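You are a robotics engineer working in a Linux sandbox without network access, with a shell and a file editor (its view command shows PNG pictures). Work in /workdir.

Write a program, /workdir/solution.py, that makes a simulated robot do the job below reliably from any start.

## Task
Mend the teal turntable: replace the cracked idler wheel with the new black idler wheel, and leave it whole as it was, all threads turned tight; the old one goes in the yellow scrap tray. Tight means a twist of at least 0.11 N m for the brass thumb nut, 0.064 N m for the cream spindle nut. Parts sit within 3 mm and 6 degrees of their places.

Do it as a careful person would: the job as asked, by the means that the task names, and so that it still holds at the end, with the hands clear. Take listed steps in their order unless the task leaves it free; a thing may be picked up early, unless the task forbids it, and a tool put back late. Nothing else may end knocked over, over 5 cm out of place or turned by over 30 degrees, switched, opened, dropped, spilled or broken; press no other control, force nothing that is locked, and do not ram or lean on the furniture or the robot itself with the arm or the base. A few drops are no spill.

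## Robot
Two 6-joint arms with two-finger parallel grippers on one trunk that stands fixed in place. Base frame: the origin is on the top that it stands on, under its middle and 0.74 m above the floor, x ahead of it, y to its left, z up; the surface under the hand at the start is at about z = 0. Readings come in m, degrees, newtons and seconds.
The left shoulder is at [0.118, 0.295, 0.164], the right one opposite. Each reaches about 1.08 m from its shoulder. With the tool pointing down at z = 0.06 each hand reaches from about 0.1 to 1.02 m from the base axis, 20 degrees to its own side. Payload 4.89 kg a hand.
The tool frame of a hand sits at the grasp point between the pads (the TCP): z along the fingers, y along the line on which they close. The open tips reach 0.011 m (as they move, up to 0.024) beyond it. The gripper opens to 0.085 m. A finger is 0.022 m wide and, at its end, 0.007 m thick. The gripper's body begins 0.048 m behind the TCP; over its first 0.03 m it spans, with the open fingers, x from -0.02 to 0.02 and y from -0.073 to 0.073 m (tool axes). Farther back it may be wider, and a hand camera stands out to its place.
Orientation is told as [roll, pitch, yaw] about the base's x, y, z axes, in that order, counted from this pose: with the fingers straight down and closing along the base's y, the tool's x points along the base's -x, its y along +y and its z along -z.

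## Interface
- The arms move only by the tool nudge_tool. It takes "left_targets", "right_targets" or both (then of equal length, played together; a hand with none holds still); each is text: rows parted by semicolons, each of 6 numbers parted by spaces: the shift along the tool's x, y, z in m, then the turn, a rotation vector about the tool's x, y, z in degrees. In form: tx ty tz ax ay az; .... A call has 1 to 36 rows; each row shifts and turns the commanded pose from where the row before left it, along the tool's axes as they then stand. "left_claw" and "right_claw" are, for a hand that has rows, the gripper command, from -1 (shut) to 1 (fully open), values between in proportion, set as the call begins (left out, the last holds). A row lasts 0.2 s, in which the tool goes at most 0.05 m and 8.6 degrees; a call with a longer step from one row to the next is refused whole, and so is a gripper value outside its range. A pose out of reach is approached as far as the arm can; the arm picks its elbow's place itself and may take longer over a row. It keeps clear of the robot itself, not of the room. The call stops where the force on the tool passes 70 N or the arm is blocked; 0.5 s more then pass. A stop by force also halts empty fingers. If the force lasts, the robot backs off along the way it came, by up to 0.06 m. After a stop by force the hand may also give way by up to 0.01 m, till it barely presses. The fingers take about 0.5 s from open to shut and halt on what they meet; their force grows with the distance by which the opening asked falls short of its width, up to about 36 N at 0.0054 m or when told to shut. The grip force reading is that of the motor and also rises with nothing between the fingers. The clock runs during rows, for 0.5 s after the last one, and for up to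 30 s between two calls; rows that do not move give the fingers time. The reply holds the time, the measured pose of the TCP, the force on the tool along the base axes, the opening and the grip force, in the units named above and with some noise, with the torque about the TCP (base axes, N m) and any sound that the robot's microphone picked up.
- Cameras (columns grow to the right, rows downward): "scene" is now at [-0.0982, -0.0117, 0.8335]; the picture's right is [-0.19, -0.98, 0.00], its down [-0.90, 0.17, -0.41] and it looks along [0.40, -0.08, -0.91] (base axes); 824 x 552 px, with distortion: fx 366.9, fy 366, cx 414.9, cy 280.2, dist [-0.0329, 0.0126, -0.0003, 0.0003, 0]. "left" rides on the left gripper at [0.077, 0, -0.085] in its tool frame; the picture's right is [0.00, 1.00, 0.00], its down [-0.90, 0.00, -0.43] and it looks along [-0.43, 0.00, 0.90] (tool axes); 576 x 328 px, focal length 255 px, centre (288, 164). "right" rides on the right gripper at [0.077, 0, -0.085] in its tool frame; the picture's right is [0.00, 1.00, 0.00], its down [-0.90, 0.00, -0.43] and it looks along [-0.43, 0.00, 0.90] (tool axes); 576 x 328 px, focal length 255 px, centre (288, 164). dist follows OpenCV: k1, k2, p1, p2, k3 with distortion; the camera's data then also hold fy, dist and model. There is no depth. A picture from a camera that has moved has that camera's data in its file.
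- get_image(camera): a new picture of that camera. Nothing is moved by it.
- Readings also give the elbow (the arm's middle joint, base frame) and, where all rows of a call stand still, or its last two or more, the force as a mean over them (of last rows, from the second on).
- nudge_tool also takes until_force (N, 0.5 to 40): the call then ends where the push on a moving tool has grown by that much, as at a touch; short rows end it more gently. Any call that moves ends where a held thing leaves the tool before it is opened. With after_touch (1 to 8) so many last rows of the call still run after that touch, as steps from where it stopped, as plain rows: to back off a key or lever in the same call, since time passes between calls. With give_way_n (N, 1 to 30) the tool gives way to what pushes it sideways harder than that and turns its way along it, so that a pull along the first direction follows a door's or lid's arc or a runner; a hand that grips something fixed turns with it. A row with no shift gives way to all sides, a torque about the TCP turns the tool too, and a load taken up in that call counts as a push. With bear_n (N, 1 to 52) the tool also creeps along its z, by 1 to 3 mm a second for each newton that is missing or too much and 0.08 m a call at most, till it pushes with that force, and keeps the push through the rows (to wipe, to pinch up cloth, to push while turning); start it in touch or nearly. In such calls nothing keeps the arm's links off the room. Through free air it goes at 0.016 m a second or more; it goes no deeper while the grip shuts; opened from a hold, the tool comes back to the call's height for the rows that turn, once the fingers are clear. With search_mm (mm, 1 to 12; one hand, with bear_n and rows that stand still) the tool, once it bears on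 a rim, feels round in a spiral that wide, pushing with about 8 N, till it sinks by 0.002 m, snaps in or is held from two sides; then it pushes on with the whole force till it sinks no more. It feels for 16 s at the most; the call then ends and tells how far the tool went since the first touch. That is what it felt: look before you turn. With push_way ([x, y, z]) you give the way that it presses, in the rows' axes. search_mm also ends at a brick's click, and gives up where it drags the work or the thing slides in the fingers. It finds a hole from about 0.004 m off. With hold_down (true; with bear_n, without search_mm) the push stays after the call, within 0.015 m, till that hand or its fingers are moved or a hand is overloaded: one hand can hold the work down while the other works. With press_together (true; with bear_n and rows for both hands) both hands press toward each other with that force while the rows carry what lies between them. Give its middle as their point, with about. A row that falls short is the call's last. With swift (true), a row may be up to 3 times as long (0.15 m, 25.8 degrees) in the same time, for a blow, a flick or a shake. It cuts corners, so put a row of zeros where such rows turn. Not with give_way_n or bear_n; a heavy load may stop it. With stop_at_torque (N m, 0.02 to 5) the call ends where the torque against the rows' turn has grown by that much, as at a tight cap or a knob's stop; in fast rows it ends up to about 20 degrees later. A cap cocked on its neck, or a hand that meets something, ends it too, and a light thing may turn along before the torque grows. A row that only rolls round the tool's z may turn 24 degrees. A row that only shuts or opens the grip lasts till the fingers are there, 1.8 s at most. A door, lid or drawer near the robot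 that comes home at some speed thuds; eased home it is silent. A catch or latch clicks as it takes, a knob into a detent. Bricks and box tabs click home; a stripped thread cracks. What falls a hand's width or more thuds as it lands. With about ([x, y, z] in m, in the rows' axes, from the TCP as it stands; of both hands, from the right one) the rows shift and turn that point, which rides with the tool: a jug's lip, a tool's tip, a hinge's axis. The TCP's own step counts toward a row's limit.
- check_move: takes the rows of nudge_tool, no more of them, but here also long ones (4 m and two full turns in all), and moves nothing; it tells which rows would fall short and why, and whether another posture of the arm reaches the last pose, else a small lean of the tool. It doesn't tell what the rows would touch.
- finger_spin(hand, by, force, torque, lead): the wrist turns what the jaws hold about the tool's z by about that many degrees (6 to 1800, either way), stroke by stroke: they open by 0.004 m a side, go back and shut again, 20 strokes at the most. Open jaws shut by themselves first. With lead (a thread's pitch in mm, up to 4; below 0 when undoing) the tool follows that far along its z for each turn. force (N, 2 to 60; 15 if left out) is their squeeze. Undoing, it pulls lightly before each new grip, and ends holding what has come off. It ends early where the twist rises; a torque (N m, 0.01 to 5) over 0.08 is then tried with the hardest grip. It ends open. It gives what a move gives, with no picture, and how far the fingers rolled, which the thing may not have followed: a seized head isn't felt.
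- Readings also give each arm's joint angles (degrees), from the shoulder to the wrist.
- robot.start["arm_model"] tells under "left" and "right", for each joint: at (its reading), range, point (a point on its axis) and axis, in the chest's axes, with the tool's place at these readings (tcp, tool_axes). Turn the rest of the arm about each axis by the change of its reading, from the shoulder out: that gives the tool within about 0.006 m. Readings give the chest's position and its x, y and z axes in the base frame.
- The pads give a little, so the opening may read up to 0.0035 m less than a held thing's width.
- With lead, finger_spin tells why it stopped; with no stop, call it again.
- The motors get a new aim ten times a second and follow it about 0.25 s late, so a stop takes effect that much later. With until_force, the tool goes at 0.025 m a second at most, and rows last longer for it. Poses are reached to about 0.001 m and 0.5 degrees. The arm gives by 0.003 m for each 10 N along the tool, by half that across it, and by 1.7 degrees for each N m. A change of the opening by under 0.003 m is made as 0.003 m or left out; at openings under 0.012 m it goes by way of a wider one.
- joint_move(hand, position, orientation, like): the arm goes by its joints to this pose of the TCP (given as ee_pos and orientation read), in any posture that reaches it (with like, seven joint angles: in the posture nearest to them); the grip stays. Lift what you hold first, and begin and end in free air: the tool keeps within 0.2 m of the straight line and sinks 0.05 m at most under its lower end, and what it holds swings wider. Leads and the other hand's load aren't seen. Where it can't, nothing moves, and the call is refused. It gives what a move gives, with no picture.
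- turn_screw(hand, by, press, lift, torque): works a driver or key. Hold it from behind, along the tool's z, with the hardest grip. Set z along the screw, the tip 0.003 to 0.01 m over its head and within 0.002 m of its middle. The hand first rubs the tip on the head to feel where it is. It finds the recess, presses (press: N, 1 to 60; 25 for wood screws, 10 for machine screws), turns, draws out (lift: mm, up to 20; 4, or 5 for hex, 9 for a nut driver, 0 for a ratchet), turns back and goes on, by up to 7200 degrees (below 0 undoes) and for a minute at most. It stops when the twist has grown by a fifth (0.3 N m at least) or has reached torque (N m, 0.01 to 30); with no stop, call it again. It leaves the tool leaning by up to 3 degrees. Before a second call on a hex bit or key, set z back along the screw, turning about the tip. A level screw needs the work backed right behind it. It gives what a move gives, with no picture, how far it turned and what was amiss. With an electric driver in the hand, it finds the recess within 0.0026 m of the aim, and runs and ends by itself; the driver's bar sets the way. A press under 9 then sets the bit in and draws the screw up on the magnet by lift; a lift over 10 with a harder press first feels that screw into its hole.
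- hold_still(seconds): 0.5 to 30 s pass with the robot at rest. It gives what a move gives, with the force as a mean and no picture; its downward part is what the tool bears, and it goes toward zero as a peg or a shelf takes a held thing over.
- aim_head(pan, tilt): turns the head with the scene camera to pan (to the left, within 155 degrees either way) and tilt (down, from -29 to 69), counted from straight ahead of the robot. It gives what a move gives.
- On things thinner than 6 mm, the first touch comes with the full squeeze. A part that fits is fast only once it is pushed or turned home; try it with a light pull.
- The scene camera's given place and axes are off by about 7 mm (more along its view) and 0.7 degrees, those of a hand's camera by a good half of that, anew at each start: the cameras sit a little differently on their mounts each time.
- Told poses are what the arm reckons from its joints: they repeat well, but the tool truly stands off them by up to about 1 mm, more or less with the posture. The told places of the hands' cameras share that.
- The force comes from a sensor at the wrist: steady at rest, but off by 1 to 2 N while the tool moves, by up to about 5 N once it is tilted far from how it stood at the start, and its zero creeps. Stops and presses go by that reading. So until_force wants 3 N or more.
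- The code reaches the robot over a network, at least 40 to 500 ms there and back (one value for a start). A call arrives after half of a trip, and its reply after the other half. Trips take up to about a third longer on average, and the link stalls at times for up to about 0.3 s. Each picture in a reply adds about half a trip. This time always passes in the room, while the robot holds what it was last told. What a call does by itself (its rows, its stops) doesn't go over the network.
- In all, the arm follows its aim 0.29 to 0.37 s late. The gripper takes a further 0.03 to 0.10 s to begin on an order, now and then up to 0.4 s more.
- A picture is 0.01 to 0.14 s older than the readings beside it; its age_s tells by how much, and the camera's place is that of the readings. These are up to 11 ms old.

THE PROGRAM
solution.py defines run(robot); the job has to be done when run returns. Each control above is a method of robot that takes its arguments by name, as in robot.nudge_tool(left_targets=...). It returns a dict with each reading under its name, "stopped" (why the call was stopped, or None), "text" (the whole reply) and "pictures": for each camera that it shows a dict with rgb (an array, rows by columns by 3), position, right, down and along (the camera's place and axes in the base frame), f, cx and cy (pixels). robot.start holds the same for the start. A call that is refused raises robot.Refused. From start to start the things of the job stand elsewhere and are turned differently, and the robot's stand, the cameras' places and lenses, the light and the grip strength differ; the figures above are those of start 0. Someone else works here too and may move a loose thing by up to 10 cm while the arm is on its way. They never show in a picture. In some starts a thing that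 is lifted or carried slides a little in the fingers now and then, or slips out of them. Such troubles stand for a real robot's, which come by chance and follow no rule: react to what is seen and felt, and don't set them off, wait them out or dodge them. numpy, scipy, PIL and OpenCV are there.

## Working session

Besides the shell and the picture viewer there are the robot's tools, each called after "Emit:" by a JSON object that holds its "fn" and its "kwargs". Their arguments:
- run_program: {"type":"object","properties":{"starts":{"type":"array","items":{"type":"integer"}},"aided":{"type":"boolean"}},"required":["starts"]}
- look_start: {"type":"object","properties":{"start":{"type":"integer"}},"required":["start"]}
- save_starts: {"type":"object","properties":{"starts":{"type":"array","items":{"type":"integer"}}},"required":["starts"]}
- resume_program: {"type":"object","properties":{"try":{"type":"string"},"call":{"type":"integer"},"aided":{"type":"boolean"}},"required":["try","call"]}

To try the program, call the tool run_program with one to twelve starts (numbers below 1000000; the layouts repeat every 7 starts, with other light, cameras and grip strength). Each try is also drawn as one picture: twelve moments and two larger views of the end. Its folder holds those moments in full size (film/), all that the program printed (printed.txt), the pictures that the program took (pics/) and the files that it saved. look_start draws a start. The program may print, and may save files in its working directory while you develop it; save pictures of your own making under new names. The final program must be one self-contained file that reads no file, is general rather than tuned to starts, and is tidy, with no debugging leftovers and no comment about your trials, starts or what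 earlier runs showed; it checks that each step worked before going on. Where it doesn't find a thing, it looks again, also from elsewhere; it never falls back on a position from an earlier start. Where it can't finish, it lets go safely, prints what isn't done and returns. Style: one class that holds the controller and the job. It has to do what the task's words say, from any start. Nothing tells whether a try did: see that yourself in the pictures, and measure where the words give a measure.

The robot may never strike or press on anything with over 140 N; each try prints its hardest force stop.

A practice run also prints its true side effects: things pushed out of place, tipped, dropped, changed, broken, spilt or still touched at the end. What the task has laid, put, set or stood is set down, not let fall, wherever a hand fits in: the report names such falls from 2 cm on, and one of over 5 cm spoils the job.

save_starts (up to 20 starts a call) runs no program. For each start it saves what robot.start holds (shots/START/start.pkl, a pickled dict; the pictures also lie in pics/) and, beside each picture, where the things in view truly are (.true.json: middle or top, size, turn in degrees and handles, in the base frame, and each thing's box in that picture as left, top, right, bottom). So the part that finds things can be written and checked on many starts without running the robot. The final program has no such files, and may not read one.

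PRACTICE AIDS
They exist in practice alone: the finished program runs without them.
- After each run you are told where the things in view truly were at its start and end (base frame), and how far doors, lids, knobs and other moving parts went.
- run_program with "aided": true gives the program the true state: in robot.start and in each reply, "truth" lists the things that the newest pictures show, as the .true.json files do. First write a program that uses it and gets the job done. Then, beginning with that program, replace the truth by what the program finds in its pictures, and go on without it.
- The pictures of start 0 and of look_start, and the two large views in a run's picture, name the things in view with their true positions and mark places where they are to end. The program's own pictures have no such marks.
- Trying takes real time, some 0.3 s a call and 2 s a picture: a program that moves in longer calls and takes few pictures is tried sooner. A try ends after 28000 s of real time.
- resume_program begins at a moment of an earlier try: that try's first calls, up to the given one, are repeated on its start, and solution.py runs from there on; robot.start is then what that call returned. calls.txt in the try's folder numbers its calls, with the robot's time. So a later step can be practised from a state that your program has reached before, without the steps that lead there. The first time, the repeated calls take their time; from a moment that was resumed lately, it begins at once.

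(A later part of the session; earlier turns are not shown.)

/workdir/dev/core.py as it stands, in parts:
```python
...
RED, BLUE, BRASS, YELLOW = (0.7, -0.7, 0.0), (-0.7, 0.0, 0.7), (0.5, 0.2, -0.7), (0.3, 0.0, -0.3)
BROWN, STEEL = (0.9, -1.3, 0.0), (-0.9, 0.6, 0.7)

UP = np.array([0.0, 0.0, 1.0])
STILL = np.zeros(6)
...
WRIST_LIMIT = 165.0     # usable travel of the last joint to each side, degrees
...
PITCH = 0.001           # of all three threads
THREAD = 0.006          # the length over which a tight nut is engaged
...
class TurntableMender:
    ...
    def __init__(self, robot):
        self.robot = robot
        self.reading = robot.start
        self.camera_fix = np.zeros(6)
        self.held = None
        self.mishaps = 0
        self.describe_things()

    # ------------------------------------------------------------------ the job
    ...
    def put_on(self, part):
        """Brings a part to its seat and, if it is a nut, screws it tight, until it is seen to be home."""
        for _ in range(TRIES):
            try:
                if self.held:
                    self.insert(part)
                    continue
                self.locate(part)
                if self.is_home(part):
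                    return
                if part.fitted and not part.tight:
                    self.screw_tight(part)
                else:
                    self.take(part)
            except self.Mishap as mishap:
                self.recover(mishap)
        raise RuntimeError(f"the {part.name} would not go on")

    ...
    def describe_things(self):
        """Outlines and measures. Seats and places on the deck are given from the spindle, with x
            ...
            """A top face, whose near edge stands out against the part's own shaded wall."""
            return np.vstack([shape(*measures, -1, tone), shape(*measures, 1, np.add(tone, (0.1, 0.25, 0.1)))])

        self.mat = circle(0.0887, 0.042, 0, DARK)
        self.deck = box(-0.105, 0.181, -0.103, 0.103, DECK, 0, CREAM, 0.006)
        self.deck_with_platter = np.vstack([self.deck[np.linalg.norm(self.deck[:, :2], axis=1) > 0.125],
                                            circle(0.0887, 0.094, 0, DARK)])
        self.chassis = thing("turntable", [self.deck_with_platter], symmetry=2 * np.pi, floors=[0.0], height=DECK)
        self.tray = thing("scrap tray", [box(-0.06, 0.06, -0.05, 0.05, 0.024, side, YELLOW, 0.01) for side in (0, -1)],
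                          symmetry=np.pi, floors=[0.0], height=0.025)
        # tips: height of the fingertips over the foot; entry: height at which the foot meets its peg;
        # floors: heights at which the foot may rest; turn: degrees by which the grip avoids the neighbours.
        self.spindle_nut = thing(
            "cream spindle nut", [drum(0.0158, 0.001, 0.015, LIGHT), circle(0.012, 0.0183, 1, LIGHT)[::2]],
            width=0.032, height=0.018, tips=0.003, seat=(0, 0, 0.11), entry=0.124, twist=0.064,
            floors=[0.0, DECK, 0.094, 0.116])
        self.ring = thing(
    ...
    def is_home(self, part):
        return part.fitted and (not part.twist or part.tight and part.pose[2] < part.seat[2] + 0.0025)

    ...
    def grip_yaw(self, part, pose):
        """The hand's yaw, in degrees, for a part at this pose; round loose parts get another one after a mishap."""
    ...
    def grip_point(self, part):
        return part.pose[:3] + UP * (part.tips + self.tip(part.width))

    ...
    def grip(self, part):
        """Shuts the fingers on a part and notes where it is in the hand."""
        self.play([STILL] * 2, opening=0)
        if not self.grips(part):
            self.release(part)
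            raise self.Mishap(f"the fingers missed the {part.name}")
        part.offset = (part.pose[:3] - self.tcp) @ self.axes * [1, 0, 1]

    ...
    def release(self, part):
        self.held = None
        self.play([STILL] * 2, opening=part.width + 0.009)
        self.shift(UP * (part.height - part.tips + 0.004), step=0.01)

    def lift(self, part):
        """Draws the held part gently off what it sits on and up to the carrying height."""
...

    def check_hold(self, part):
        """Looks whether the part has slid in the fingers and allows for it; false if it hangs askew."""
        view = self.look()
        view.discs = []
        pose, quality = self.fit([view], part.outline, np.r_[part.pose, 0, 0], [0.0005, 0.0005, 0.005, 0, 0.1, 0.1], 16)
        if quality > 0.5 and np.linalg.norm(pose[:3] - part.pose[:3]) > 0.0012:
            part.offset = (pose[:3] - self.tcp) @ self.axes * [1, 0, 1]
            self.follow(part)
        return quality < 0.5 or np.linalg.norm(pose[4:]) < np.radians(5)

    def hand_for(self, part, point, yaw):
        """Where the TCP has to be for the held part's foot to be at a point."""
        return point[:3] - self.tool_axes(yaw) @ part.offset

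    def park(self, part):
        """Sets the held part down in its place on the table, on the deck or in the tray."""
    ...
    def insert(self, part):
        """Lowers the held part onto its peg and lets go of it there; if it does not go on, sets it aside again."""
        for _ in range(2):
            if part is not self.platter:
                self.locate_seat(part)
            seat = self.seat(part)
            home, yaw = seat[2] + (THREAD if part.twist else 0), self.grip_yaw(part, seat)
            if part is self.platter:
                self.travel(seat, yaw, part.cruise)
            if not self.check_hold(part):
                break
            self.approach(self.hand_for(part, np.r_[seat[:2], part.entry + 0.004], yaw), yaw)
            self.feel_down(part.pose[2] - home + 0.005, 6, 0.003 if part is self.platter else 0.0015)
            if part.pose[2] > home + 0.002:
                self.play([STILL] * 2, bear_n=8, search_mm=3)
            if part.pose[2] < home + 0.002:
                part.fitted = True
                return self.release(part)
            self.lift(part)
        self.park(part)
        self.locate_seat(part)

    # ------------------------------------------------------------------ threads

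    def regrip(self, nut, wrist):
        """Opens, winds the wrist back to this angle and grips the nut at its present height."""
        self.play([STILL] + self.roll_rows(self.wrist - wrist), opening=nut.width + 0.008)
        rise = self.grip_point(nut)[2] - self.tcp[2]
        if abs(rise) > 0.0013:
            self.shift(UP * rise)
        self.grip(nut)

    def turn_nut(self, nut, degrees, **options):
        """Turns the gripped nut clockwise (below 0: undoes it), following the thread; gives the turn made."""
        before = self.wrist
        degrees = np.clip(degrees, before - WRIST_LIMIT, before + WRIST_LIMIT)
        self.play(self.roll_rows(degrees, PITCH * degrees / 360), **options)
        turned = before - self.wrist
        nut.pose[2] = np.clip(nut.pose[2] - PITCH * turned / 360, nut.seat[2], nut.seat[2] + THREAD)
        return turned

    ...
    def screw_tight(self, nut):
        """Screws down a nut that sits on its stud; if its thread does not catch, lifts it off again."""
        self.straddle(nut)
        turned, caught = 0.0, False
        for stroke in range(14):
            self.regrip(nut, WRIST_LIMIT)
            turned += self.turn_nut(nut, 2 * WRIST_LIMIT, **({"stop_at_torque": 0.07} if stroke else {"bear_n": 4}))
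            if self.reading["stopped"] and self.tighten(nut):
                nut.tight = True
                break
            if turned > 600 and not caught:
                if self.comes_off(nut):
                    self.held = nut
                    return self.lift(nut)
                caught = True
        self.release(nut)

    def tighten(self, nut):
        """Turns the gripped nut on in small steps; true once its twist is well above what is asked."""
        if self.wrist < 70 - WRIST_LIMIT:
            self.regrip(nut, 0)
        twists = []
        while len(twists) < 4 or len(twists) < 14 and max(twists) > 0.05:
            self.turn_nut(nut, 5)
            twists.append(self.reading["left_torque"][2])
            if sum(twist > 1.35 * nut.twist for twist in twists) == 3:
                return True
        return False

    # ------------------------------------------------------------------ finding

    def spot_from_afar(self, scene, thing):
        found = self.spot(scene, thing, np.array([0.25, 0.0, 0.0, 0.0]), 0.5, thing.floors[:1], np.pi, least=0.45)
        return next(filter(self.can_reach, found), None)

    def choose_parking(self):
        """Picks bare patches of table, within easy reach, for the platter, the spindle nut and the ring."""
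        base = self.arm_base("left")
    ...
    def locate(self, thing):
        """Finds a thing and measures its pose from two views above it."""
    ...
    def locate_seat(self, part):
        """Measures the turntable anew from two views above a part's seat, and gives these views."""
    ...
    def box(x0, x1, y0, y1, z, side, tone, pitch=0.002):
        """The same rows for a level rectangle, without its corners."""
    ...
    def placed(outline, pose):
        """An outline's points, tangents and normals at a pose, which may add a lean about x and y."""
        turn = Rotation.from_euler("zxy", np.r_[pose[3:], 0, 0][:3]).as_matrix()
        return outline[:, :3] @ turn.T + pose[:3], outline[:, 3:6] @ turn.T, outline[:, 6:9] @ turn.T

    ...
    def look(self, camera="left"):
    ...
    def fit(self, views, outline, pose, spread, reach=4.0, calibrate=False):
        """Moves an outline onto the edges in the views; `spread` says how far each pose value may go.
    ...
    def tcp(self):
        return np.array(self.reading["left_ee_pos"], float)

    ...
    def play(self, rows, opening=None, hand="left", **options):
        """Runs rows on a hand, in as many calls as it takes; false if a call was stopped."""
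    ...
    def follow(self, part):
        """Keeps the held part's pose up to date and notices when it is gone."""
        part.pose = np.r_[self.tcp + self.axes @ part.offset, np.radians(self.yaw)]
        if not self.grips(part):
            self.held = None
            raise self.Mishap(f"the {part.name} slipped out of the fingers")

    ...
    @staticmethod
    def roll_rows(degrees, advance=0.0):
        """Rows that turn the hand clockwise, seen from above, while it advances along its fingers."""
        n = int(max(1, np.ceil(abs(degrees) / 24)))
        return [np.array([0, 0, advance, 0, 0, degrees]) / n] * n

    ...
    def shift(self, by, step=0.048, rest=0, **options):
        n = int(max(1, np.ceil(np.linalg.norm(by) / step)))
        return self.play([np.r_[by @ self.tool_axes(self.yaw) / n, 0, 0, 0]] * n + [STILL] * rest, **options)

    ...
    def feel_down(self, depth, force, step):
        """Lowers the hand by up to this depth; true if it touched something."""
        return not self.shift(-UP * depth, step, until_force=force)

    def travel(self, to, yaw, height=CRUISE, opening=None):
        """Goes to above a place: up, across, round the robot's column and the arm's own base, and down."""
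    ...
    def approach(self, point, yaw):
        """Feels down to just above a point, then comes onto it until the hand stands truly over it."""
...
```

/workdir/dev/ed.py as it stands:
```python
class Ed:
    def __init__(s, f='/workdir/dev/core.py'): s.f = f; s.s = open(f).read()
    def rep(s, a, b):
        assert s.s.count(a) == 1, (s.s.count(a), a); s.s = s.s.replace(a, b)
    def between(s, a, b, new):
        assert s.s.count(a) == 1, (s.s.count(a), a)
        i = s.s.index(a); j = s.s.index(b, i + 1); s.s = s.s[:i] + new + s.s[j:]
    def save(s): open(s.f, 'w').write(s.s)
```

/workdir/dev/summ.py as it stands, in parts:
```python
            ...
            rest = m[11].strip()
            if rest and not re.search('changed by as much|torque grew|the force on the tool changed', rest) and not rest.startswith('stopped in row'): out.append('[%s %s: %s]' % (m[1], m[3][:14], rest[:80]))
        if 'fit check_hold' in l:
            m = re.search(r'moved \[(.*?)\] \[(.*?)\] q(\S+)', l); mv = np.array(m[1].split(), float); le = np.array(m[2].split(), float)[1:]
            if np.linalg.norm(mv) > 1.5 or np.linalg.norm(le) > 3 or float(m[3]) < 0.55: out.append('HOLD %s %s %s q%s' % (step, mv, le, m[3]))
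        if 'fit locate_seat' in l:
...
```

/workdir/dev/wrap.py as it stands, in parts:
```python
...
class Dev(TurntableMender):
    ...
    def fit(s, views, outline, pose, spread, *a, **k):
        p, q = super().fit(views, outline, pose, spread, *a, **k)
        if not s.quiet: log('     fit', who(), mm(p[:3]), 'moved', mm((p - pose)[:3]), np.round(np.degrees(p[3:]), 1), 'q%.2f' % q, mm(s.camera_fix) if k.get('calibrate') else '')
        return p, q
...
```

```bash
cd /workdir/dev; cp core.py core_014.py; cat > e20.py <<'EOF'
from ed import Ed
e = Ed()
e.rep("BROWN, STEEL = (0.9, -1.3, 0.0), (-0.9, 0.6, 0.7)", "BROWN, STEEL = (0.75, -1.3, 0.1), (-0.9, 0.6, 0.7)")
e.rep("box(-0.06, 0.06, -0.05, 0.05, 0.024, side, YELLOW, 0.01)", "box(-0.06, 0.06, -0.05, 0.05, 0.025, side, YELLOW, 0.01)")
e.rep("""        self.mishaps = 0
        self.describe_things()""", """        self.mishaps = 0
        self.idle_twists = []
        self.describe_things()""")
e.rep("""                    continue
                self.locate(part)
                if self.is_home(part):""", """                    continue
                if part is self.platter and not part.fitted:
                    self.locate_seat(part)
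                self.locate(part)
                if self.is_home(part):""")
e.between("    def check_hold(self, part):", "    def hand_for(", '''    def check_hold(self, part):
        """Looks whether the held part has slid down in the fingers, and allows for it."""
        view = self.look()
        view.discs = []
        pose, quality = self.fit([view], part.outline, part.pose, [0.0004, 0.0004, 0.005, 0], 16)
        if quality > 0.4 and abs(pose[2] - part.pose[2]) > 0.0015:
            part.offset = part.offset + UP * (pose[2] - part.pose[2]) @ self.axes
            self.follow(part)

''')
e.between("        for _ in range(2):\n            if part is not self.platter:", "    # ------------------------------------------------------------------ threads", '''        for _ in range(2):
            if part is not self.platter:
                self.locate_seat(part)
            seat = self.seat(part)
            home, yaw = seat[2] + (THREAD if part.twist else 0), self.grip_yaw(part, seat)
            if part is self.platter:
                self.travel(seat, yaw, part.cruise)
            self.check_hold(part)
            self.approach(self.hand_for(part, np.r_[seat[:2], part.entry + 0.004], yaw), yaw)
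            self.feel_down(part.pose[2] - home + 0.005, 6, 0.003 if part is self.platter else 0.0015)
            if part.pose[2] > home + 0.002:
                self.check_hold(part)
            if part.pose[2] > home + 0.0025:
                self.play([STILL] * 2, bear_n=8, search_mm=3)
            if part.pose[2] < home + 0.0025:
                part.fitted = True
                return self.release(part)
            self.lift(part)
        self.park(part)

''')
e.rep("""        rise = self.grip_point(nut)[2] - self.tcp[2]
        if abs(rise) > 0.0013:
            self.shift(UP * rise)
        self.grip(nut)
""", """        self.idle_twists.append(self.reading["left_torque"][2])
        rise = self.grip_point(nut)[2] - self.tcp[2]
        if abs(rise) > 0.0013:
            self.shift(UP * rise)
        self.grip(nut)
""")
e.rep("def turn_nut(self, nut, degrees, **options):", "def turn_nut(self, nut, degrees, pace=24, **options):")
e.rep("self.play(self.roll_rows(degrees, PITCH * degrees / 360), **options)", "self.play(self.roll_rows(degrees, PITCH * degrees / 360, pace), **options)")
e.rep("""            turned += self.turn_nut(nut, 2 * WRIST_LIMIT, **({"stop_at_torque": 0.07} if stroke else {"bear_n": 4}))
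""", """            if stroke == 0 and nut.pose[2] > nut.seat[2] + 0.003:
                turned += self.turn_nut(nut, 2 * WRIST_LIMIT, bear_n=4)
            else:
                pace = 24 if nut.pose[2] > nut.seat[2] + 0.002 else 9.3
                turned += self.turn_nut(nut, 2 * WRIST_LIMIT, pace, stop_at_torque=0.07)
""")
e.between("        twists = []\n", "    # ------------------------------------------------------------------ finding", '''        zero, twists = np.mean(self.idle_twists[-6:]), []
        while len(twists) < 4 or len(twists) < 16 and max(twists) > 0.04:
            self.turn_nut(nut, 45 * nut.twist)
            twists.append(self.reading["left_torque"][2] - zero)
            if sum(twist > 1.35 * nut.twist for twist in twists) == 3 or twists[-1] > 3 * nut.twist:
                return True
        return False

''')
e.rep("def roll_rows(degrees, advance=0.0):", "def roll_rows(degrees, advance=0.0, pace=24):")
e.rep("np.ceil(abs(degrees) / 24)", "np.ceil(abs(degrees) / pace)")
e.between("        \"\"\"An outline's points, tangents and normals at a pose, which may add", "        return outline[:, :3] @ turn.T", '''        """An outline's points, tangents and normals at a pose."""
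        turn = Rotation.from_rotvec(UP * pose[3]).as_matrix()
''')
e.save()
EOF
python3 e20.py; diff core_014.py core.py | head -120
```

```text
16c16
< BROWN, STEEL = (0.9, -1.3, 0.0), (-0.9, 0.6, 0.7)
---
> BROWN, STEEL = (0.75, -1.3, 0.1), (-0.9, 0.6, 0.7)
43a44
>         self.idle_twists = []
105a107,108
>                 if part is self.platter and not part.fitted:
>                     self.locate_seat(part)
159c162
<         self.tray = thing("scrap tray", [box(-0.06, 0.06, -0.05, 0.05, 0.024, side, YELLOW, 0.01) for side in (0, -1)],
---
>         self.tray = thing("scrap tray", [box(-0.06, 0.06, -0.05, 0.05, 0.025, side, YELLOW, 0.01) for side in (0, -1)],
279c282
<         """Looks whether the part has slid in the fingers and allows for it; false if it hangs askew."""
---
>         """Looks whether the held part has slid down in the fingers, and allows for it."""
282,284c285,287
<         pose, quality = self.fit([view], part.outline, np.r_[part.pose, 0, 0], [0.0005, 0.0005, 0.005, 0, 0.1, 0.1], 16)
<         if quality > 0.5 and np.linalg.norm(pose[:3] - part.pose[:3]) > 0.0012:
<             part.offset = (pose[:3] - self.tcp) @ self.axes * [1, 0, 1]
---
>         pose, quality = self.fit([view], part.outline, part.pose, [0.0004, 0.0004, 0.005, 0], 16)
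>         if quality > 0.4 and abs(pose[2] - part.pose[2]) > 0.0015:
>             part.offset = part.offset + UP * (pose[2] - part.pose[2]) @ self.axes
286d288
<         return quality < 0.5 or np.linalg.norm(pose[4:]) < np.radians(5)
321,322c323
<             if not self.check_hold(part):
<                 break
---
>             self.check_hold(part)
325a327,328
>                 self.check_hold(part)
>             if part.pose[2] > home + 0.0025:
327c330
<             if part.pose[2] < home + 0.002:
---
>             if part.pose[2] < home + 0.0025:
332d334
<         self.locate_seat(part)
338a341
>         self.idle_twists.append(self.reading["left_torque"][2])
344c347
<     def turn_nut(self, nut, degrees, **options):
---
>     def turn_nut(self, nut, degrees, pace=24, **options):
348c351
<         self.play(self.roll_rows(degrees, PITCH * degrees / 360), **options)
---
>         self.play(self.roll_rows(degrees, PITCH * degrees / 360, pace), **options)
373c376,380
<             turned += self.turn_nut(nut, 2 * WRIST_LIMIT, **({"stop_at_torque": 0.07} if stroke else {"bear_n": 4}))
---
>             if stroke == 0 and nut.pose[2] > nut.seat[2] + 0.003:
>                 turned += self.turn_nut(nut, 2 * WRIST_LIMIT, bear_n=4)
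>             else:
>                 pace = 24 if nut.pose[2] > nut.seat[2] + 0.002 else 9.3
>                 turned += self.turn_nut(nut, 2 * WRIST_LIMIT, pace, stop_at_torque=0.07)
388,392c395,399
<         twists = []
<         while len(twists) < 4 or len(twists) < 14 and max(twists) > 0.05:
<             self.turn_nut(nut, 5)
<             twists.append(self.reading["left_torque"][2])
<             if sum(twist > 1.35 * nut.twist for twist in twists) == 3:
---
>         zero, twists = np.mean(self.idle_twists[-6:]), []
>         while len(twists) < 4 or len(twists) < 16 and max(twists) > 0.04:
>             self.turn_nut(nut, 45 * nut.twist)
>             twists.append(self.reading["left_torque"][2] - zero)
>             if sum(twist > 1.35 * nut.twist for twist in twists) == 3 or twists[-1] > 3 * nut.twist:
602,603c609,610
<         """An outline's points, tangents and normals at a pose, which may add a lean about x and y."""
<         turn = Rotation.from_euler("zxy", np.r_[pose[3:], 0, 0][:3]).as_matrix()
---
>         """An outline's points, tangents and normals at a pose."""
>         turn = Rotation.from_rotvec(UP * pose[3]).as_matrix()
806c813
<     def roll_rows(degrees, advance=0.0):
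---
>     def roll_rows(degrees, advance=0.0, pace=24):
808c815
<         n = int(max(1, np.ceil(abs(degrees) / 24)))
---
>         n = int(max(1, np.ceil(abs(degrees) / pace)))
```

```bash
cd /workdir; for d in runs/01[0-4]_start*; do echo -n "$d: "; grep "turn_nut<tighten" $d/log.txt | grep -E " o(19|20)\." | awk '{for(i=1;i<=NF;i++) if($i=="T"){printf "%s(%s) ", $(i+1), $(i+3)}}' | cut -c1-200; echo; done
```

```text
runs/010_start0: 
runs/010_start1: 
runs/010_start2: 
runs/010_start3: 
runs/010_start4: 
runs/010_start5: 
runs/010_start6: 
runs/011_start0: 
runs/011_start1: 
runs/011_start2: 0.01(31) 0.0(32) -0.04(32) 0.01(32) -0.01(32) 0.02(32) 0.01(32) 0.0(31) -0.04(32) -0.06(32) -0.05(32) -0.07(32) -0.07(32) -0.07(32) -0.07(32) -0.03(33) 0.0(32) -0.06(32) -0.07(32) -0.12(32) -0.11(32) 

runs/011_start3: -0.02(37) -0.02(37) 0.03(36) 0.01(37) 0.02(37) 0.01(36) 0.01(37) -0.01(37) -0.03(37) -0.06(37) -0.13(37) -0.56(37) 

runs/012_start2: 
runs/013_start2: 
runs/014_start14: 0.05(32) 0.09(33) 0.17(33) 0.18(33) 0.18(33) 0.14(33) 0.12(32) 0.2(33) 0.19(33) 0.22(32) 

runs/014_start15: 0.17(31) 0.22(32) 0.25(32) 0.21(32) 0.2(32) 0.17(32) 

runs/014_start16: -0.01(38) 0.06(38) 0.16(38) 0.2(38) 0.25(38) 0.03(38) 0.09(38) 0.12(37) 0.14(38) -0.02(38) 0.07(38) 0.28(38) 0.19(38) 0.16(38) 

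runs/014_start17: 0.2(37) 0.24(37) 0.13(37) 0.15(37) 0.06(37) 0.13(37) 0.07(37) 0.27(37) 0.22(36) 0.19(37) 

runs/014_start18: 0.14(44) 0.25(44) 0.21(44) 0.2(44) 0.17(44) 0.23(43) 0.12(44) 0.14(43) 0.21(44) 

runs/014_start19: 0.15(39) 0.18(39) 0.19(40) 0.21(39) 0.22(39) 0.1(39) 0.11(39) 0.13(39) 0.12(39) 0.02(39) 0.1(39) 0.28(38) 

runs/014_start20: 0.01(33) 0.0(33) 0.05(32) 0.01(33) 0.25(33) 0.18(32) 0.04(32) 0.03(32) 0.15(33) 0.07(32) 0.09(33) 0.02(33) 0.12(33) 0.21(33) 0.18(33) 0.18(33) 

runs/014_start21: 0.06(41) 0.17(41) 0.25(41) 0.26(41) 0.07(41) 0.07(41) 0.06(41) 0.06(41) 0.05(41) 0.05(41) 0.06(41) 0.06(41) 0.08(41) 0.06(41) 0.06(41) 0.06(41) 0.06(41) 0.07(41) 0.15(41) 0.18(41) 0.22(41) 

runs/014_start22: 0.17(33) 0.18(33) 0.16(33) 0.03(33) 0.04(32) 0.14(33) 0.2(33) 0.21(33) 0.25(33) 

runs/014_start23: 0.09(43) 0.2(42) 0.18(43) 0.09(43) 0.08(43) 0.29(43) 0.1(42) 0.2(43) 0.21(42) 0.22(43) 
```

```bash
cd /workdir/dev; cat > e21.py <<'EOF'
from ed import Ed
e = Ed()
e.between("    def tighten(self, nut):", "    # ------------------------------------------------------------------ finding", '''    def tighten(self, nut):
        """Turns the gripped nut on in small steps; true once its twist is above what is asked, beyond doubt."""
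        if self.wrist < 75 - WRIST_LIMIT:
            self.regrip(nut, 0)
        zero, twists = np.mean(self.idle_twists[-6:]), []
        while len(twists) < 6 or len(twists) < 24 and max(twists) > 0.04:
            self.turn_nut(nut, 3)
            twists.append(self.reading["left_torque"][2] - zero)
            if sum(twist > nut.twist + 0.035 for twist in twists) == 2 or twists[-1] > nut.twist + 0.1:
                return True
        return False

''')
e.save()
EOF
python3 e21.py; sed -i 's/np.round(np.degrees(p\[3:\]), 1)/np.round(np.degrees(p[3:]), 1)/' wrap.py
python3 - <<'EOF'
s=open('/workdir/dev/summ.py').read()
s=s.replace("; le = np.array(m[2].split(), float)[1:]","").replace(" or np.linalg.norm(le) > 3 or float(m[3]) < 0.55"," or float(m[3]) < 0.5").replace("'HOLD %s %s %s q%s' % (step, mv, le, m[3])","'HOLD %s %s q%s' % (step, mv[2], m[3])")
s=s.replace("if re.search(r'spot .* 0\\.(1\\d|2\\d)\\d* \\[', l) and step:","if re.search(r'spot .* 0\\.(1\\d|2\\d)\\d* \\[', l) and step and 'tray' not in l:")
s=s.replace("out.append('[%s %s: %s]' % (m[1], m[3][:14], rest[:80]))","out.append('[%s %s %s: %s]' % (step, m[1], m[3][:10], rest[:80].replace('the left tool went since the first touch', 'search')))")
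open('/workdir/dev/summ.py','w').write(s)
EOF
cat core.py wrap.py > ../solution.py; cd ..; python3 -c "import solution" ; rm -f log.txt; python3 dev/summ.py 014 | head -6 | cut -c1-600; python3 -m pyflakes dev/core.py 2>&1 | head
```

```text
014_start14 maxF 7 536 turn_nut<screw_tight<p [-0.6  5.6  4.2] 
    T .05 .09 .17 .18 .18 | T .14 .12 .2 .19 .22 | HOLD ON platter -7.0 q1.00 | T .09 .12 .14
014_start15 maxF 8 425 insert<put_on<put_on [-1.7  0.4  8.2] 
    HOLD OFF cracked idler -4.2 q0.61 | [ON black idler 266 insert<put: search: [0.0006, 0.0007, 0.0001] stopped in ro] | HOLD ON blue keeper -3.2 q0.71 | HOLD ON blue keeper 2.0 q1.00 | HOLD ON blue keeper -1.6 q0.78 | T .17 .22 .25 | SEAT ON brass thumb [ 0.2 -0.4] q0.79 | SEAT ON brass thumb [-0.   0.2] q0.80 | HOLD ON brass thumb -2.0 q0.53 | [ON brass thumb 425 insert<put: search: [-0.0001, -0.0003, -0.0004] stopped in] | T .21 .2 .17 | [ON platter 486 insert<put: search: [-0.0006, -0.0006, 0.0] stopped in row] | HOLD ON platter -6.1 q1.00 | T .05 .07 .1 .12 .13
014_start16 maxF 8 282 insert<put_on<put_on [-1.4 -0.6  8. ] 
    OFF platter: Trying again: the platter slipped out of the fingers. | WIDE OFF platter '[203.0 52.5 52.1]'] | HOLD OFF brass thumb 1.6 q0.82 | [ON black idler 282 insert<put: search: [-0.0003, -0.0007, 0.0] stopped in row] | HOLD ON black idler -2.6 q0.83 | [ON black idler 296 insert<put: search: [-0.0007, 0.0005, -0.0138] stopped in ] | T -.01 .06 .16 .2 .25 | T .03 .09 .12 .14 -.02 .07 .28 .19 .16 | [ON platter 493 insert<put: search: [-0.0005, 0.0007, -0.0001] stopped in ] | SEAT ON platter [-0.1  1.1] q0.94 | HOLD ON cream spindle 0.9 q0.45 | T -.03 -.01 -.02 -.01 | T .08 .09 .31 .22
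python3.13: No module named pyflakes
```

Emit:
{"fn": "run_program", "kwargs": {"starts": [24,25,26,27,28,29,30,31,32,33,34,35]}}

```text
start 24: the program ran to its end; ended at 1180 s after 587 calls; force stops 0; side effects: none; picture: runs/015_start24/film.png
truly, at the start (base frame, m): teal turntable middle [0.184, 0.075, 0.062], turned -94.0 degrees; black idler wheel middle [0.064, -0.22, 0.024], turned -93.0 degrees; turntable platter middle [0.187, 0.113, 0.081], turned -94.0 degrees; red centre ring middle [0.187, 0.113, 0.101], turned -94.0 degrees; cream spindle nut middle [0.187, 0.113, 0.119], turned -94.0 degrees; yellow scrap tray top [0.256, -0.213, 0.004], turned -98.0 degrees; turntable leaflet middle [0.452, 0.059, 0.133], turned -83.0 degrees; orange flannel middle [0.596, 0.442, 0.007], its own corners [[0.685, 0.589, 0.001], [0.535, 0.593, 0.001], [0.523, 0.293, 0.001], [0.622, 0.293, 0.021]], 40% lying open
truly, at the end (base frame, m): teal turntable middle [0.183, 0.076, 0.062], turned -94.0 degrees; turntable platter middle [0.185, 0.114, 0.081], turned -94.0 degrees; red centre ring middle [0.185, 0.114, 0.101], turned -88.0 degrees; cream spindle nut middle [0.186, 0.114, 0.119], turned -162.0 degrees; cracked idler wheel middle [0.257, -0.214, 0.012], turned -136.0 degrees; yellow scrap tray top [0.256, -0.213, 0.004], turned -98.0 degrees; turntable leaflet middle [0.452, 0.059, 0.133], turned -83.0 degrees; yellow scrap tray middle [0.256, -0.213, 0.013], turned -98.0 degrees
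Trying again: the fingers missed the cream spindle nut.
The turntable is mended.

start 25: the program ran to its end; ended at 1344 s after 587 calls; force stops 0; side effects: none; picture: runs/015_start25/film.png
truly, at the start (base frame, m): teal turntable middle [0.196, 0.037, 0.062], turned -96.0 degrees; black idler wheel middle [0.029, -0.266, 0.024], turned -70.0 degrees; turntable platter middle [0.2, 0.075, 0.081], turned -96.0 degrees; red centre ring middle [0.2, 0.075, 0.101], turned -96.0 degrees; cream spindle nut middle [0.2, 0.075, 0.119], turned -96.0 degrees; yellow scrap tray top [0.255, -0.22, 0.004], turned -88.0 degrees; turntable leaflet middle [0.444, 0.014, 0.133], turned -90.0 degrees; orange flannel middle [0.596, 0.442, 0.007], its own corners [[0.685, 0.589, 0.001], [0.535, 0.593, 0.001], [0.523, 0.293, 0.001], [0.622, 0.293, 0.021]], 40% lying open; red bead middle [0.51, -0.4, 0.014], turned -8.0 degrees
truly, at the end (base frame, m): teal turntable middle [0.196, 0.038, 0.062], turned -96.0 degrees; turntable platter middle [0.2, 0.076, 0.081], turned -95.0 degrees; red centre ring middle [0.2, 0.075, 0.101], turned -96.0 degrees; cream spindle nut middle [0.2, 0.076, 0.119], turned -156.0 degrees; cracked idler wheel middle [0.256, -0.22, 0.012], turned -135.0 degrees; yellow scrap tray top [0.255, -0.22, 0.004], turned -88.0 degrees; turntable leaflet middle [0.444, 0.014, 0.133], turned -90.0 degrees; yellow scrap tray middle [0.255, -0.22, 0.013], turned -88.0 degrees
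Trying again: the platter slipped out of the fingers.
The turntable is mended.

start 26: the program ran to its end; ended at 1096 s after 575 calls; force stops 0; side effects: none; picture: runs/015_start26/film.png
truly, at the start (base frame, m): teal turntable middle [0.199, 0.056, 0.062], turned -93.0 degrees; black idler wheel middle [0.038, -0.204, 0.024], turned -89.0 degrees; turntable platter middle [0.201, 0.094, 0.081], turned -93.0 degrees; red centre ring middle [0.201, 0.094, 0.101], turned -93.0 degrees; cream spindle nut middle [0.201, 0.094, 0.119], turned -93.0 degrees; yellow scrap tray top [0.256, -0.282, 0.004], turned -106.0 degrees; turntable leaflet middle [0.45, 0.005, 0.133], turned -91.0 degrees; red bead middle [0.51, -0.4, 0.014], turned -8.0 degrees; orange flannel middle [0.596, 0.442, 0.007], its own corners [[0.685, 0.589, 0.001], [0.535, 0.593, 0.001], [0.523, 0.293, 0.001], [0.622, 0.293, 0.021]], 40% lying open; yellow scrap tray middle [0.256, -0.282, 0.013], turned -106.0 degrees
truly, at the end (base frame, m): teal turntable middle [0.198, 0.056, 0.062], turned -93.0 degrees; turntable platter middle [0.201, 0.094, 0.081], turned -94.0 degrees; red centre ring middle [0.2, 0.094, 0.101], turned -95.0 degrees; cream spindle nut middle [0.2, 0.094, 0.119], turned -154.0 degrees; cracked idler wheel middle [0.255, -0.281, 0.012], turned -136.0 degrees; yellow scrap tray top [0.256, -0.282, 0.004], turned -106.0 degrees; turntable leaflet middle [0.45, 0.005, 0.133], turned -91.0 degrees
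The turntable is mended.

start 27: the program ran to its end; ended at 1131 s after 555 calls; force stops 0; side effects: none; picture: runs/015_start27/film.png
truly, at the start (base frame, m): teal turntable middle [0.203, 0.062, 0.062], turned -95.0 degrees; black idler wheel middle [0.067, -0.214, 0.024], turned -94.0 degrees; turntable platter middle [0.206, 0.1, 0.081], turned -95.0 degrees; red centre ring middle [0.206, 0.1, 0.101], turned -95.0 degrees; cream spindle nut middle [0.206, 0.1, 0.119], turned -95.0 degrees; yellow scrap tray top [0.25, -0.288, 0.004], turned -78.0 degrees; orange flannel middle [0.596, 0.442, 0.007], its own corners [[0.685, 0.589, 0.001], [0.535, 0.593, 0.001], [0.523, 0.293, 0.001], [0.622, 0.293, 0.021]], 40% lying open; turntable leaflet middle [0.454, 0.035, 0.133], turned -95.0 degrees; red bead middle [0.51, -0.4, 0.014], turned -8.0 degrees
truly, at the end (base frame, m): teal turntable middle [0.203, 0.063, 0.062], turned -95.0 degrees; turntable platter middle [0.206, 0.101, 0.081], turned -95.0 degrees; red centre ring middle [0.206, 0.101, 0.101], turned -95.0 degrees; cream spindle nut middle [0.206, 0.101, 0.119], turned -157.0 degrees; cracked idler wheel middle [0.25, -0.288, 0.012], turned -135.0 degrees; yellow scrap tray top [0.25, -0.288, 0.004], turned -78.0 degrees; turntable leaflet middle [0.454, 0.035, 0.133], turned -95.0 degrees
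The turntable is mended.

start 28: the program ran to its end; ended at 1057 s after 545 calls; force stops 0; side effects: none; picture: runs/015_start28/film.png
truly, at the start (base frame, m): teal turntable middle [0.209, 0.067, 0.062], turned -97.0 degrees; black idler wheel middle [0.037, -0.232, 0.024], turned -101.0 degrees; turntable platter middle [0.213, 0.105, 0.081], turned -97.0 degrees; red centre ring middle [0.213, 0.105, 0.101], turned -97.0 degrees; cream spindle nut middle [0.213, 0.105, 0.119], turned -97.0 degrees; yellow scrap tray top [0.23, -0.192, 0.004], turned -113.0 degrees; orange flannel middle [0.596, 0.442, 0.007], its own corners [[0.685, 0.589, 0.001], [0.535, 0.593, 0.001], [0.523, 0.293, 0.001], [0.622, 0.293, 0.021]], 40% lying open; turntable leaflet middle [0.457, 0.027, 0.133], turned -88.0 degrees; yellow scrap tray middle [0.23, -0.192, 0.013], turned -113.0 degrees
truly, at the end (base frame, m): teal turntable middle [0.208, 0.068, 0.062], turned -96.0 degrees; turntable platter middle [0.213, 0.105, 0.081], turned -97.0 degrees; red centre ring middle [0.213, 0.105, 0.101], turned 180.0 degrees; cream spindle nut middle [0.212, 0.105, 0.119], turned -166.0 degrees; cracked idler wheel middle [0.23, -0.192, 0.012], turned -135.0 degrees; yellow scrap tray top [0.23, -0.192, 0.004], turned -113.0 degrees; turntable leaflet middle [0.457, 0.027, 0.133], turned -88.0 degrees; yellow scrap tray middle [0.23, -0.192, 0.013], turned -113.0 degrees
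The turntable is mended.

start 29: the program ran to its end; ended at 1144 s after 557 calls; force stops 0; side effects: none; picture: runs/015_start29/film.png
truly, at the start (base frame, m): teal turntable middle [0.194, 0.004, 0.062], turned -91.0 degrees; black idler wheel middle [0.082, -0.247, 0.024], turned -84.0 degrees; turntable platter middle [0.195, 0.042, 0.081], turned -91.0 degrees; red centre ring middle [0.195, 0.042, 0.101], turned -91.0 degrees; cream spindle nut middle [0.195, 0.042, 0.119], turned -91.0 degrees; yellow scrap tray top [0.238, -0.29, 0.004], turned -93.0 degrees; red bead middle [0.51, -0.4, 0.014], turned -8.0 degrees; turntable leaflet middle [0.434, 0.023, 0.133], turned -93.0 degrees; orange flannel middle [0.596, 0.442, 0.007], its own corners [[0.685, 0.589, 0.001], [0.535, 0.593, 0.001], [0.523, 0.293, 0.001], [0.622, 0.293, 0.021]], 40% lying open; yellow scrap tray middle [0.238, -0.29, 0.013], turned -93.0 degrees
truly, at the end (base frame, m): teal turntable middle [0.194, 0.004, 0.062], turned -91.0 degrees; turntable platter middle [0.195, 0.042, 0.081], turned -92.0 degrees; red centre ring middle [0.194, 0.042, 0.101], turned -87.0 degrees; cream spindle nut middle [0.195, 0.042, 0.119], turned -143.0 degrees; cracked idler wheel middle [0.237, -0.29, 0.012], turned -136.0 degrees; yellow scrap tray top [0.238, -0.29, 0.004], turned -93.0 degrees; turntable leaflet middle [0.434, 0.023, 0.133], turned -93.0 degrees; spare part board middle [0.082, -0.247, 0.013], turned -84.0 degrees; yellow scrap tray middle [0.238, -0.29, 0.013], turned -93.0 degrees
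The turntable is mended.

start 30: the program ran to its end; ended at 1143 s after 558 calls; force stops 0; side effects: none; picture: runs/015_start30/film.png
truly, at the start (base frame, m): teal turntable middle [0.2, 0.015, 0.062], turned -94.0 degrees; black idler wheel middle [0.074, -0.262, 0.024], turned -102.0 degrees; turntable platter middle [0.203, 0.052, 0.081], turned -94.0 degrees; red centre ring middle [0.203, 0.052, 0.101], turned -94.0 degrees; cream spindle nut middle [0.203, 0.052, 0.119], turned -94.0 degrees; yellow scrap tray top [0.245, -0.25, 0.004], turned -121.0 degrees; turntable leaflet middle [0.447, 0.028, 0.133], turned -87.0 degrees; red bead middle [0.51, -0.4, 0.014], turned -8.0 degrees; orange flannel middle [0.596, 0.442, 0.007], its own corners [[0.685, 0.589, 0.001], [0.535, 0.593, 0.001], [0.523, 0.293, 0.001], [0.622, 0.293, 0.021]], 40% lying open; yellow scrap tray middle [0.245, -0.25, 0.013], turned -121.0 degrees
truly, at the end (base frame, m): teal turntable middle [0.2, 0.015, 0.062], turned -94.0 degrees; turntable platter middle [0.203, 0.053, 0.081], turned -94.0 degrees; red centre ring middle [0.203, 0.053, 0.101], turned -94.0 degrees; cream spindle nut middle [0.203, 0.053, 0.119], turned -151.0 degrees; cracked idler wheel middle [0.245, -0.25, 0.012], turned -135.0 degrees; yellow scrap tray top [0.245, -0.25, 0.004], turned -121.0 degrees; turntable leaflet middle [0.447, 0.028, 0.133], turned -87.0 degrees; yellow scrap tray middle [0.245, -0.25, 0.013], turned -121.0 degrees; spare part board middle [0.074, -0.262, 0.013], turned -102.0 degrees
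The turntable is mended.

start 31: the program ran to its end; ended at 1076 s after 558 calls; force stops 0; side effects: none; picture: runs/015_start31/film.png
truly, at the start (base frame, m): teal turntable middle [0.184, 0.075, 0.062], turned -94.0 degrees; black idler wheel middle [0.064, -0.22, 0.024], turned -93.0 degrees; turntable platter middle [0.187, 0.113, 0.081], turned -94.0 degrees; red centre ring middle [0.187, 0.113, 0.101], turned -94.0 degrees; cream spindle nut middle [0.187, 0.113, 0.119], turned -94.0 degrees; yellow scrap tray top [0.256, -0.213, 0.004], turned -98.0 degrees; turntable leaflet middle [0.452, 0.059, 0.133], turned -83.0 degrees; orange flannel middle [0.596, 0.442, 0.007], its own corners [[0.685, 0.589, 0.001], [0.535, 0.593, 0.001], [0.523, 0.293, 0.001], [0.622, 0.293, 0.021]], 40% lying open; yellow scrap tray middle [0.256, -0.213, 0.013], turned -98.0 degrees; red bead middle [0.51, -0.4, 0.014], turned -8.0 degrees
truly, at the end (base frame, m): teal turntable middle [0.184, 0.076, 0.062], turned -94.0 degrees; turntable platter middle [0.187, 0.114, 0.081], turned -93.0 degrees; red centre ring middle [0.187, 0.114, 0.101], turned -94.0 degrees; cream spindle nut middle [0.186, 0.114, 0.119], turned -157.0 degrees; cracked idler wheel middle [0.257, -0.213, 0.012], turned -136.0 degrees; yellow scrap tray top [0.256, -0.213, 0.004], turned -98.0 degrees; turntable leaflet middle [0.452, 0.059, 0.133], turned -83.0 degrees; yellow scrap tray middle [0.256, -0.213, 0.013], turned -98.0 degrees
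The turntable is mended.

start 32: the program ran to its end; ended at 1360 s after 575 calls; force stops 0; side effects: none; picture: runs/015_start32/film.png
truly, at the start (base frame, m): teal turntable middle [0.196, 0.037, 0.062], turned -96.0 degrees; black idler wheel middle [0.029, -0.266, 0.024], turned -70.0 degrees; turntable platter middle [0.2, 0.075, 0.081], turned -96.0 degrees; red centre ring middle [0.2, 0.075, 0.101], turned -96.0 degrees; cream spindle nut middle [0.2, 0.075, 0.119], turned -96.0 degrees; yellow scrap tray top [0.255, -0.22, 0.004], turned -88.0 degrees; orange flannel middle [0.596, 0.442, 0.007], its own corners [[0.685, 0.589, 0.001], [0.535, 0.593, 0.001], [0.523, 0.293, 0.001], [0.622, 0.293, 0.021]], 40% lying open; turntable leaflet middle [0.444, 0.014, 0.133], turned -90.0 degrees; red bead middle [0.51, -0.4, 0.014], turned -8.0 degrees; yellow scrap tray middle [0.255, -0.22, 0.013], turned -88.0 degrees
truly, at the end (base frame, m): teal turntable middle [0.195, 0.039, 0.062], turned -96.0 degrees; turntable platter middle [0.198, 0.076, 0.081], turned -96.0 degrees; red centre ring middle [0.198, 0.077, 0.101], turned -96.0 degrees; cream spindle nut middle [0.198, 0.076, 0.119], turned -154.0 degrees; cracked idler wheel middle [0.255, -0.219, 0.012], turned -135.0 degrees; yellow scrap tray top [0.255, -0.22, 0.004], turned -88.0 degrees; turntable leaflet middle [0.444, 0.014, 0.133], turned -90.0 degrees; yellow scrap tray middle [0.255, -0.22, 0.013], turned -88.0 degrees
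Trying again: the fingers missed the red centre ring.
The turntable is mended.

start 33: the program ran to its end; ended at 1393 s after 610 calls; force stops 0; side effects: none; picture: runs/015_start33/film.png
truly, at the start (base frame, m): teal turntable middle [0.199, 0.056, 0.062], turned -93.0 degrees; black idler wheel middle [0.038, -0.204, 0.024], turned -89.0 degrees; turntable platter middle [0.201, 0.094, 0.081], turned -93.0 degrees; red centre ring middle [0.201, 0.094, 0.101], turned -93.0 degrees; cream spindle nut middle [0.201, 0.094, 0.119], turned -93.0 degrees; yellow scrap tray top [0.256, -0.282, 0.004], turned -106.0 degrees; orange flannel middle [0.596, 0.442, 0.007], its own corners [[0.685, 0.589, 0.001], [0.535, 0.593, 0.001], [0.523, 0.293, 0.001], [0.622, 0.293, 0.021]], 40% lying open; turntable leaflet middle [0.45, 0.005, 0.133], turned -91.0 degrees; red bead middle [0.51, -0.4, 0.014], turned -8.0 degrees; yellow scrap tray middle [0.256, -0.282, 0.013], turned -106.0 degrees
truly, at the end (base frame, m): teal turntable middle [0.198, 0.057, 0.062], turned -93.0 degrees; turntable platter middle [0.2, 0.095, 0.081], turned -94.0 degrees; red centre ring middle [0.2, 0.095, 0.101], turned -93.0 degrees; cream spindle nut middle [0.2, 0.095, 0.119], turned -156.0 degrees; cracked idler wheel middle [0.255, -0.283, 0.012], turned -134.0 degrees; yellow scrap tray top [0.256, -0.282, 0.004], turned -106.0 degrees; turntable leaflet middle [0.45, 0.005, 0.133], turned -91.0 degrees
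The turntable is mended.

start 34: the program ran to its end; ended at 1191 s after 541 calls; force stops 0; side effects: none; picture: runs/015_start34/film.png
truly, at the start (base frame, m): teal turntable middle [0.203, 0.062, 0.062], turned -95.0 degrees; black idler wheel middle [0.067, -0.214, 0.024], turned -94.0 degrees; turntable platter middle [0.206, 0.1, 0.081], turned -95.0 degrees; red centre ring middle [0.206, 0.1, 0.101], turned -95.0 degrees; cream spindle nut middle [0.206, 0.1, 0.119], turned -95.0 degrees; yellow scrap tray top [0.25, -0.288, 0.004], turned -78.0 degrees; turntable leaflet middle [0.454, 0.035, 0.133], turned -95.0 degrees; orange flannel middle [0.596, 0.442, 0.007], its own corners [[0.685, 0.589, 0.001], [0.535, 0.593, 0.001], [0.523, 0.293, 0.001], [0.622, 0.293, 0.021]], 40% lying open; red bead middle [0.51, -0.4, 0.014], turned -8.0 degrees; yellow scrap tray middle [0.25, -0.288, 0.013], turned -78.0 degrees
truly, at the end (base frame, m): teal turntable middle [0.203, 0.063, 0.062], turned -95.0 degrees; turntable platter middle [0.206, 0.101, 0.081], turned -95.0 degrees; red centre ring middle [0.206, 0.101, 0.101], turned -95.0 degrees; cream spindle nut middle [0.206, 0.101, 0.119], turned -166.0 degrees; cracked idler wheel middle [0.251, -0.289, 0.012], turned -135.0 degrees; yellow scrap tray top [0.25, -0.288, 0.004], turned -78.0 degrees; turntable leaflet middle [0.454, 0.035, 0.133], turned -95.0 degrees
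The turntable is mended.

start 35: the program ran to its end; ended at 1091 s after 567 calls; force stops 0; side effects: none; picture: runs/015_start35/film.png
truly, at the start (base frame, m): teal turntable middle [0.209, 0.067, 0.062], turned -97.0 degrees; black idler wheel middle [0.037, -0.232, 0.024], turned -101.0 degrees; turntable platter middle [0.213, 0.105, 0.081], turned -97.0 degrees; red centre ring middle [0.213, 0.105, 0.101], turned -97.0 degrees; cream spindle nut middle [0.213, 0.105, 0.119], turned -97.0 degrees; yellow scrap tray top [0.23, -0.192, 0.004], turned -113.0 degrees; turntable leaflet middle [0.457, 0.027, 0.133], turned -88.0 degrees; orange flannel middle [0.596, 0.442, 0.007], its own corners [[0.685, 0.589, 0.001], [0.535, 0.593, 0.001], [0.523, 0.293, 0.001], [0.622, 0.293, 0.021]], 40% lying open; red bead middle [0.51, -0.4, 0.014], turned -8.0 degrees; yellow scrap tray middle [0.23, -0.192, 0.013], turned -113.0 degrees
truly, at the end (base frame, m): teal turntable middle [0.208, 0.068, 0.062], turned -96.0 degrees; turntable platter middle [0.212, 0.106, 0.081], turned -97.0 degrees; red centre ring middle [0.211, 0.106, 0.101], turned -97.0 degrees; cream spindle nut middle [0.212, 0.106, 0.119], turned -165.0 degrees; cracked idler wheel middle [0.23, -0.192, 0.012], turned -136.0 degrees; yellow scrap tray top [0.23, -0.192, 0.004], turned -113.0 degrees; turntable leaflet middle [0.457, 0.027, 0.133], turned -88.0 degrees; yellow scrap tray middle [0.23, -0.192, 0.013], turned -113.0 degrees
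The turntable is mended.
```

```bash
cd /workdir; python3 dev/summ.py 015 | cut -c1-1300; cat runs/015_start24/printed.txt | head -20; ls runs/015_start24
```

```text
015_start24 maxF 7 425 turn_nut<screw_tight<p [0.7 3.6 5.5] 
    HOLD OFF cracked idler -5.6 q0.65 | WIDE ON black idler '[63.7 -219.6 15.5]', '[64.4 - | HOLD ON blue keeper -2.3 q0.95 | T .03 .02 .02 .03 .01 .01 | T .07 .08 .14 .16 .13 .1 .12 .14 .16 | SEAT ON brass thumb [0.6 0.1] q0.72 | T -.05 .1 .1 .13 .12 .13 .18 .16 | ON cream spindle: Trying again: the fingers missed the cream spindle nut. | WIDE ON cream spindle '[379.8 443.6 -0.4]'] | T .1 .1
015_start25 maxF 7 357 turn_nut<screw_tight<p [-5.7 -3.5  0. ] 
    OFF platter: Trying again: the platter slipped out of the fingers. | WIDE OFF platter '[200.1 74.7 52.0]'] | HOLD OFF brass thumb 1.6 q0.80 | [ON black idler 283 insert<put: search: [-0.0002, 0.0005, -0.0136] stopped in ] | HOLD ON brass thumb -1.6 q0.67 | LOWQ ON brass thumb 0.69 | T .07 .1 .18 .2 | T .06 .13 .08 .13 .09 .1 .13 .14 .17 | LOWQ ON cream spindle 0.64 | T .03 .05 .05 .09 .08
015_start26 maxF 7 273 insert<put_on<put_on [0.2 1.9 6.3] 
    [ON black idler 273 insert<put: search: [0.0007, 0.0005, 0.0] stopped in row 2] | T .12 .11 .16 .16 | SEAT ON brass thumb [ 0.8 -0.5] q0.79 | LOWQ ON brass thumb 0.69 | T .03 .02 .01 .02 .03 .02 | T .01 .06 .17 .12 .2 | SEAT ON cream spindle [0.2 0. ] q0.81 | T .08 .09 .1 .11
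015_start27 maxF 6 539 turn_nut<screw_tight<p [0.  4.4 3.5] 
    HOLD OFF brass thumb 1.6 q0.69 | HOLD OFF blue keeper -2.8 q0.88 | WIDE ON black idler '[67.1 -213.4 14.7]', '[67.9 - | T .12 .18 .21 | T .13 .15 .15 .22 .25 | HOLD ON cream spindle 1.8 q0.62 | LOWQ ON cream spindle 0.69 | T .12 .14
015_start28 maxF 8 514 turn_nut<screw_tight<p [0.5 6.  4.7] 
    T .07 .11 .08 .12 .14 .18 .19 | T .05 .14 .16 | T .02 .01 .04 .02 .03 .04 | T .11 .13 .13
015_start29 maxF 6 452 lift<take<put_on [ 1.2  0.5 -5.5] 
    LOWQ OFF cracked idler 0.63 | LOWQ OFF cracked idler 0.62 | T .14 .19 .19 | T .14 .19 .21 | T .12 .12
015_start30 maxF 5 273 insert<put_on<put_on [-1.4  2.2  4.7] 
    HOLD OFF brass thumb -1.6 q0.81 | [ON black idler 273 insert<put: search: [-0.0006, 0.0, -0.0135] stopped in row] | T .1 .19 .2 | HOLD ON brass thumb 1.8 q0.76 | T .09 .15 .15 | T .11 .11
015_start31 maxF 8 406 turn_nut<screw_tight<p [-3.3  2.5  6.5] 
    T .18 .19 | T .19 .07 .23 | T .11 .14 .14
015_start32 maxF 6 545 turn_nut<screw_tight<p [-0.7  1.   5.9] 
    HOLD OFF blue keeper -2.5 q0.87 | [ON black idler 272 insert<put: search: [-0.0002, 0.0007, -0.0136] stopped in ] | T .08 .09 .17 .19 | T .0 .14 .14 | ON red centre: Trying again: the fingers missed the red centre ring. | WIDE ON red centre '[474.6 402.8 2.0]'] | T .08 .1 .12
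015_start33 maxF 6 122 turn_nut<unscrew<take [ 0.8 -4.4 -3.7] 
    HOLD OFF cracked idler -6.1 q0.70 | LOWQ OFF cracked idler 0.67 | [ON black idler 268 insert<put: search: [-0.0003, 0.0004, -0.0132] stopped in ] | T .14 .14 .15 .14 .07 .12 .13 .17 | T .02 .03 .05 .01 .02 .01 .02 .03 .03 .01 .02 .03 .01 .03 .03 .02 .03 .03 .01 .03 .03 .01 .03 .02 | T .08 .07 .09 .11 .13 .01 .13 .18 .13 .18 | [ON platter 510 insert<put: search: [0.0001, 0.0009, -0.0002] stopped in r] | T .09 .12 .13
015_start34 maxF 7 510 turn_nut<screw_tight<p [0.3 5.7 3.6] 
    [ON black idler 266 insert<put: search: [-0.0004, 0.0002, -0.0133] stopped in ] | LOWQ ON blue keeper 0.68 | T .17 .22 | T .22 .26 | T .11 .12 .15 .15
015_start35 maxF 6 274 insert<put_on<put_on [-0.5  1.1  6.2] 
    [ON black idler 274 insert<put: search: [-0.0005, 0.0005, -0.0137] stopped in ] | T .06 .09 .11 .17 .14 | T .16 .17 | T .08 .1 .11
Trying again: the fingers missed the cream spindle nut.
The turntable is mended.
calls.txt
film
film.png
log.txt
pics
printed.txt
shots.pkl
solution.py
```

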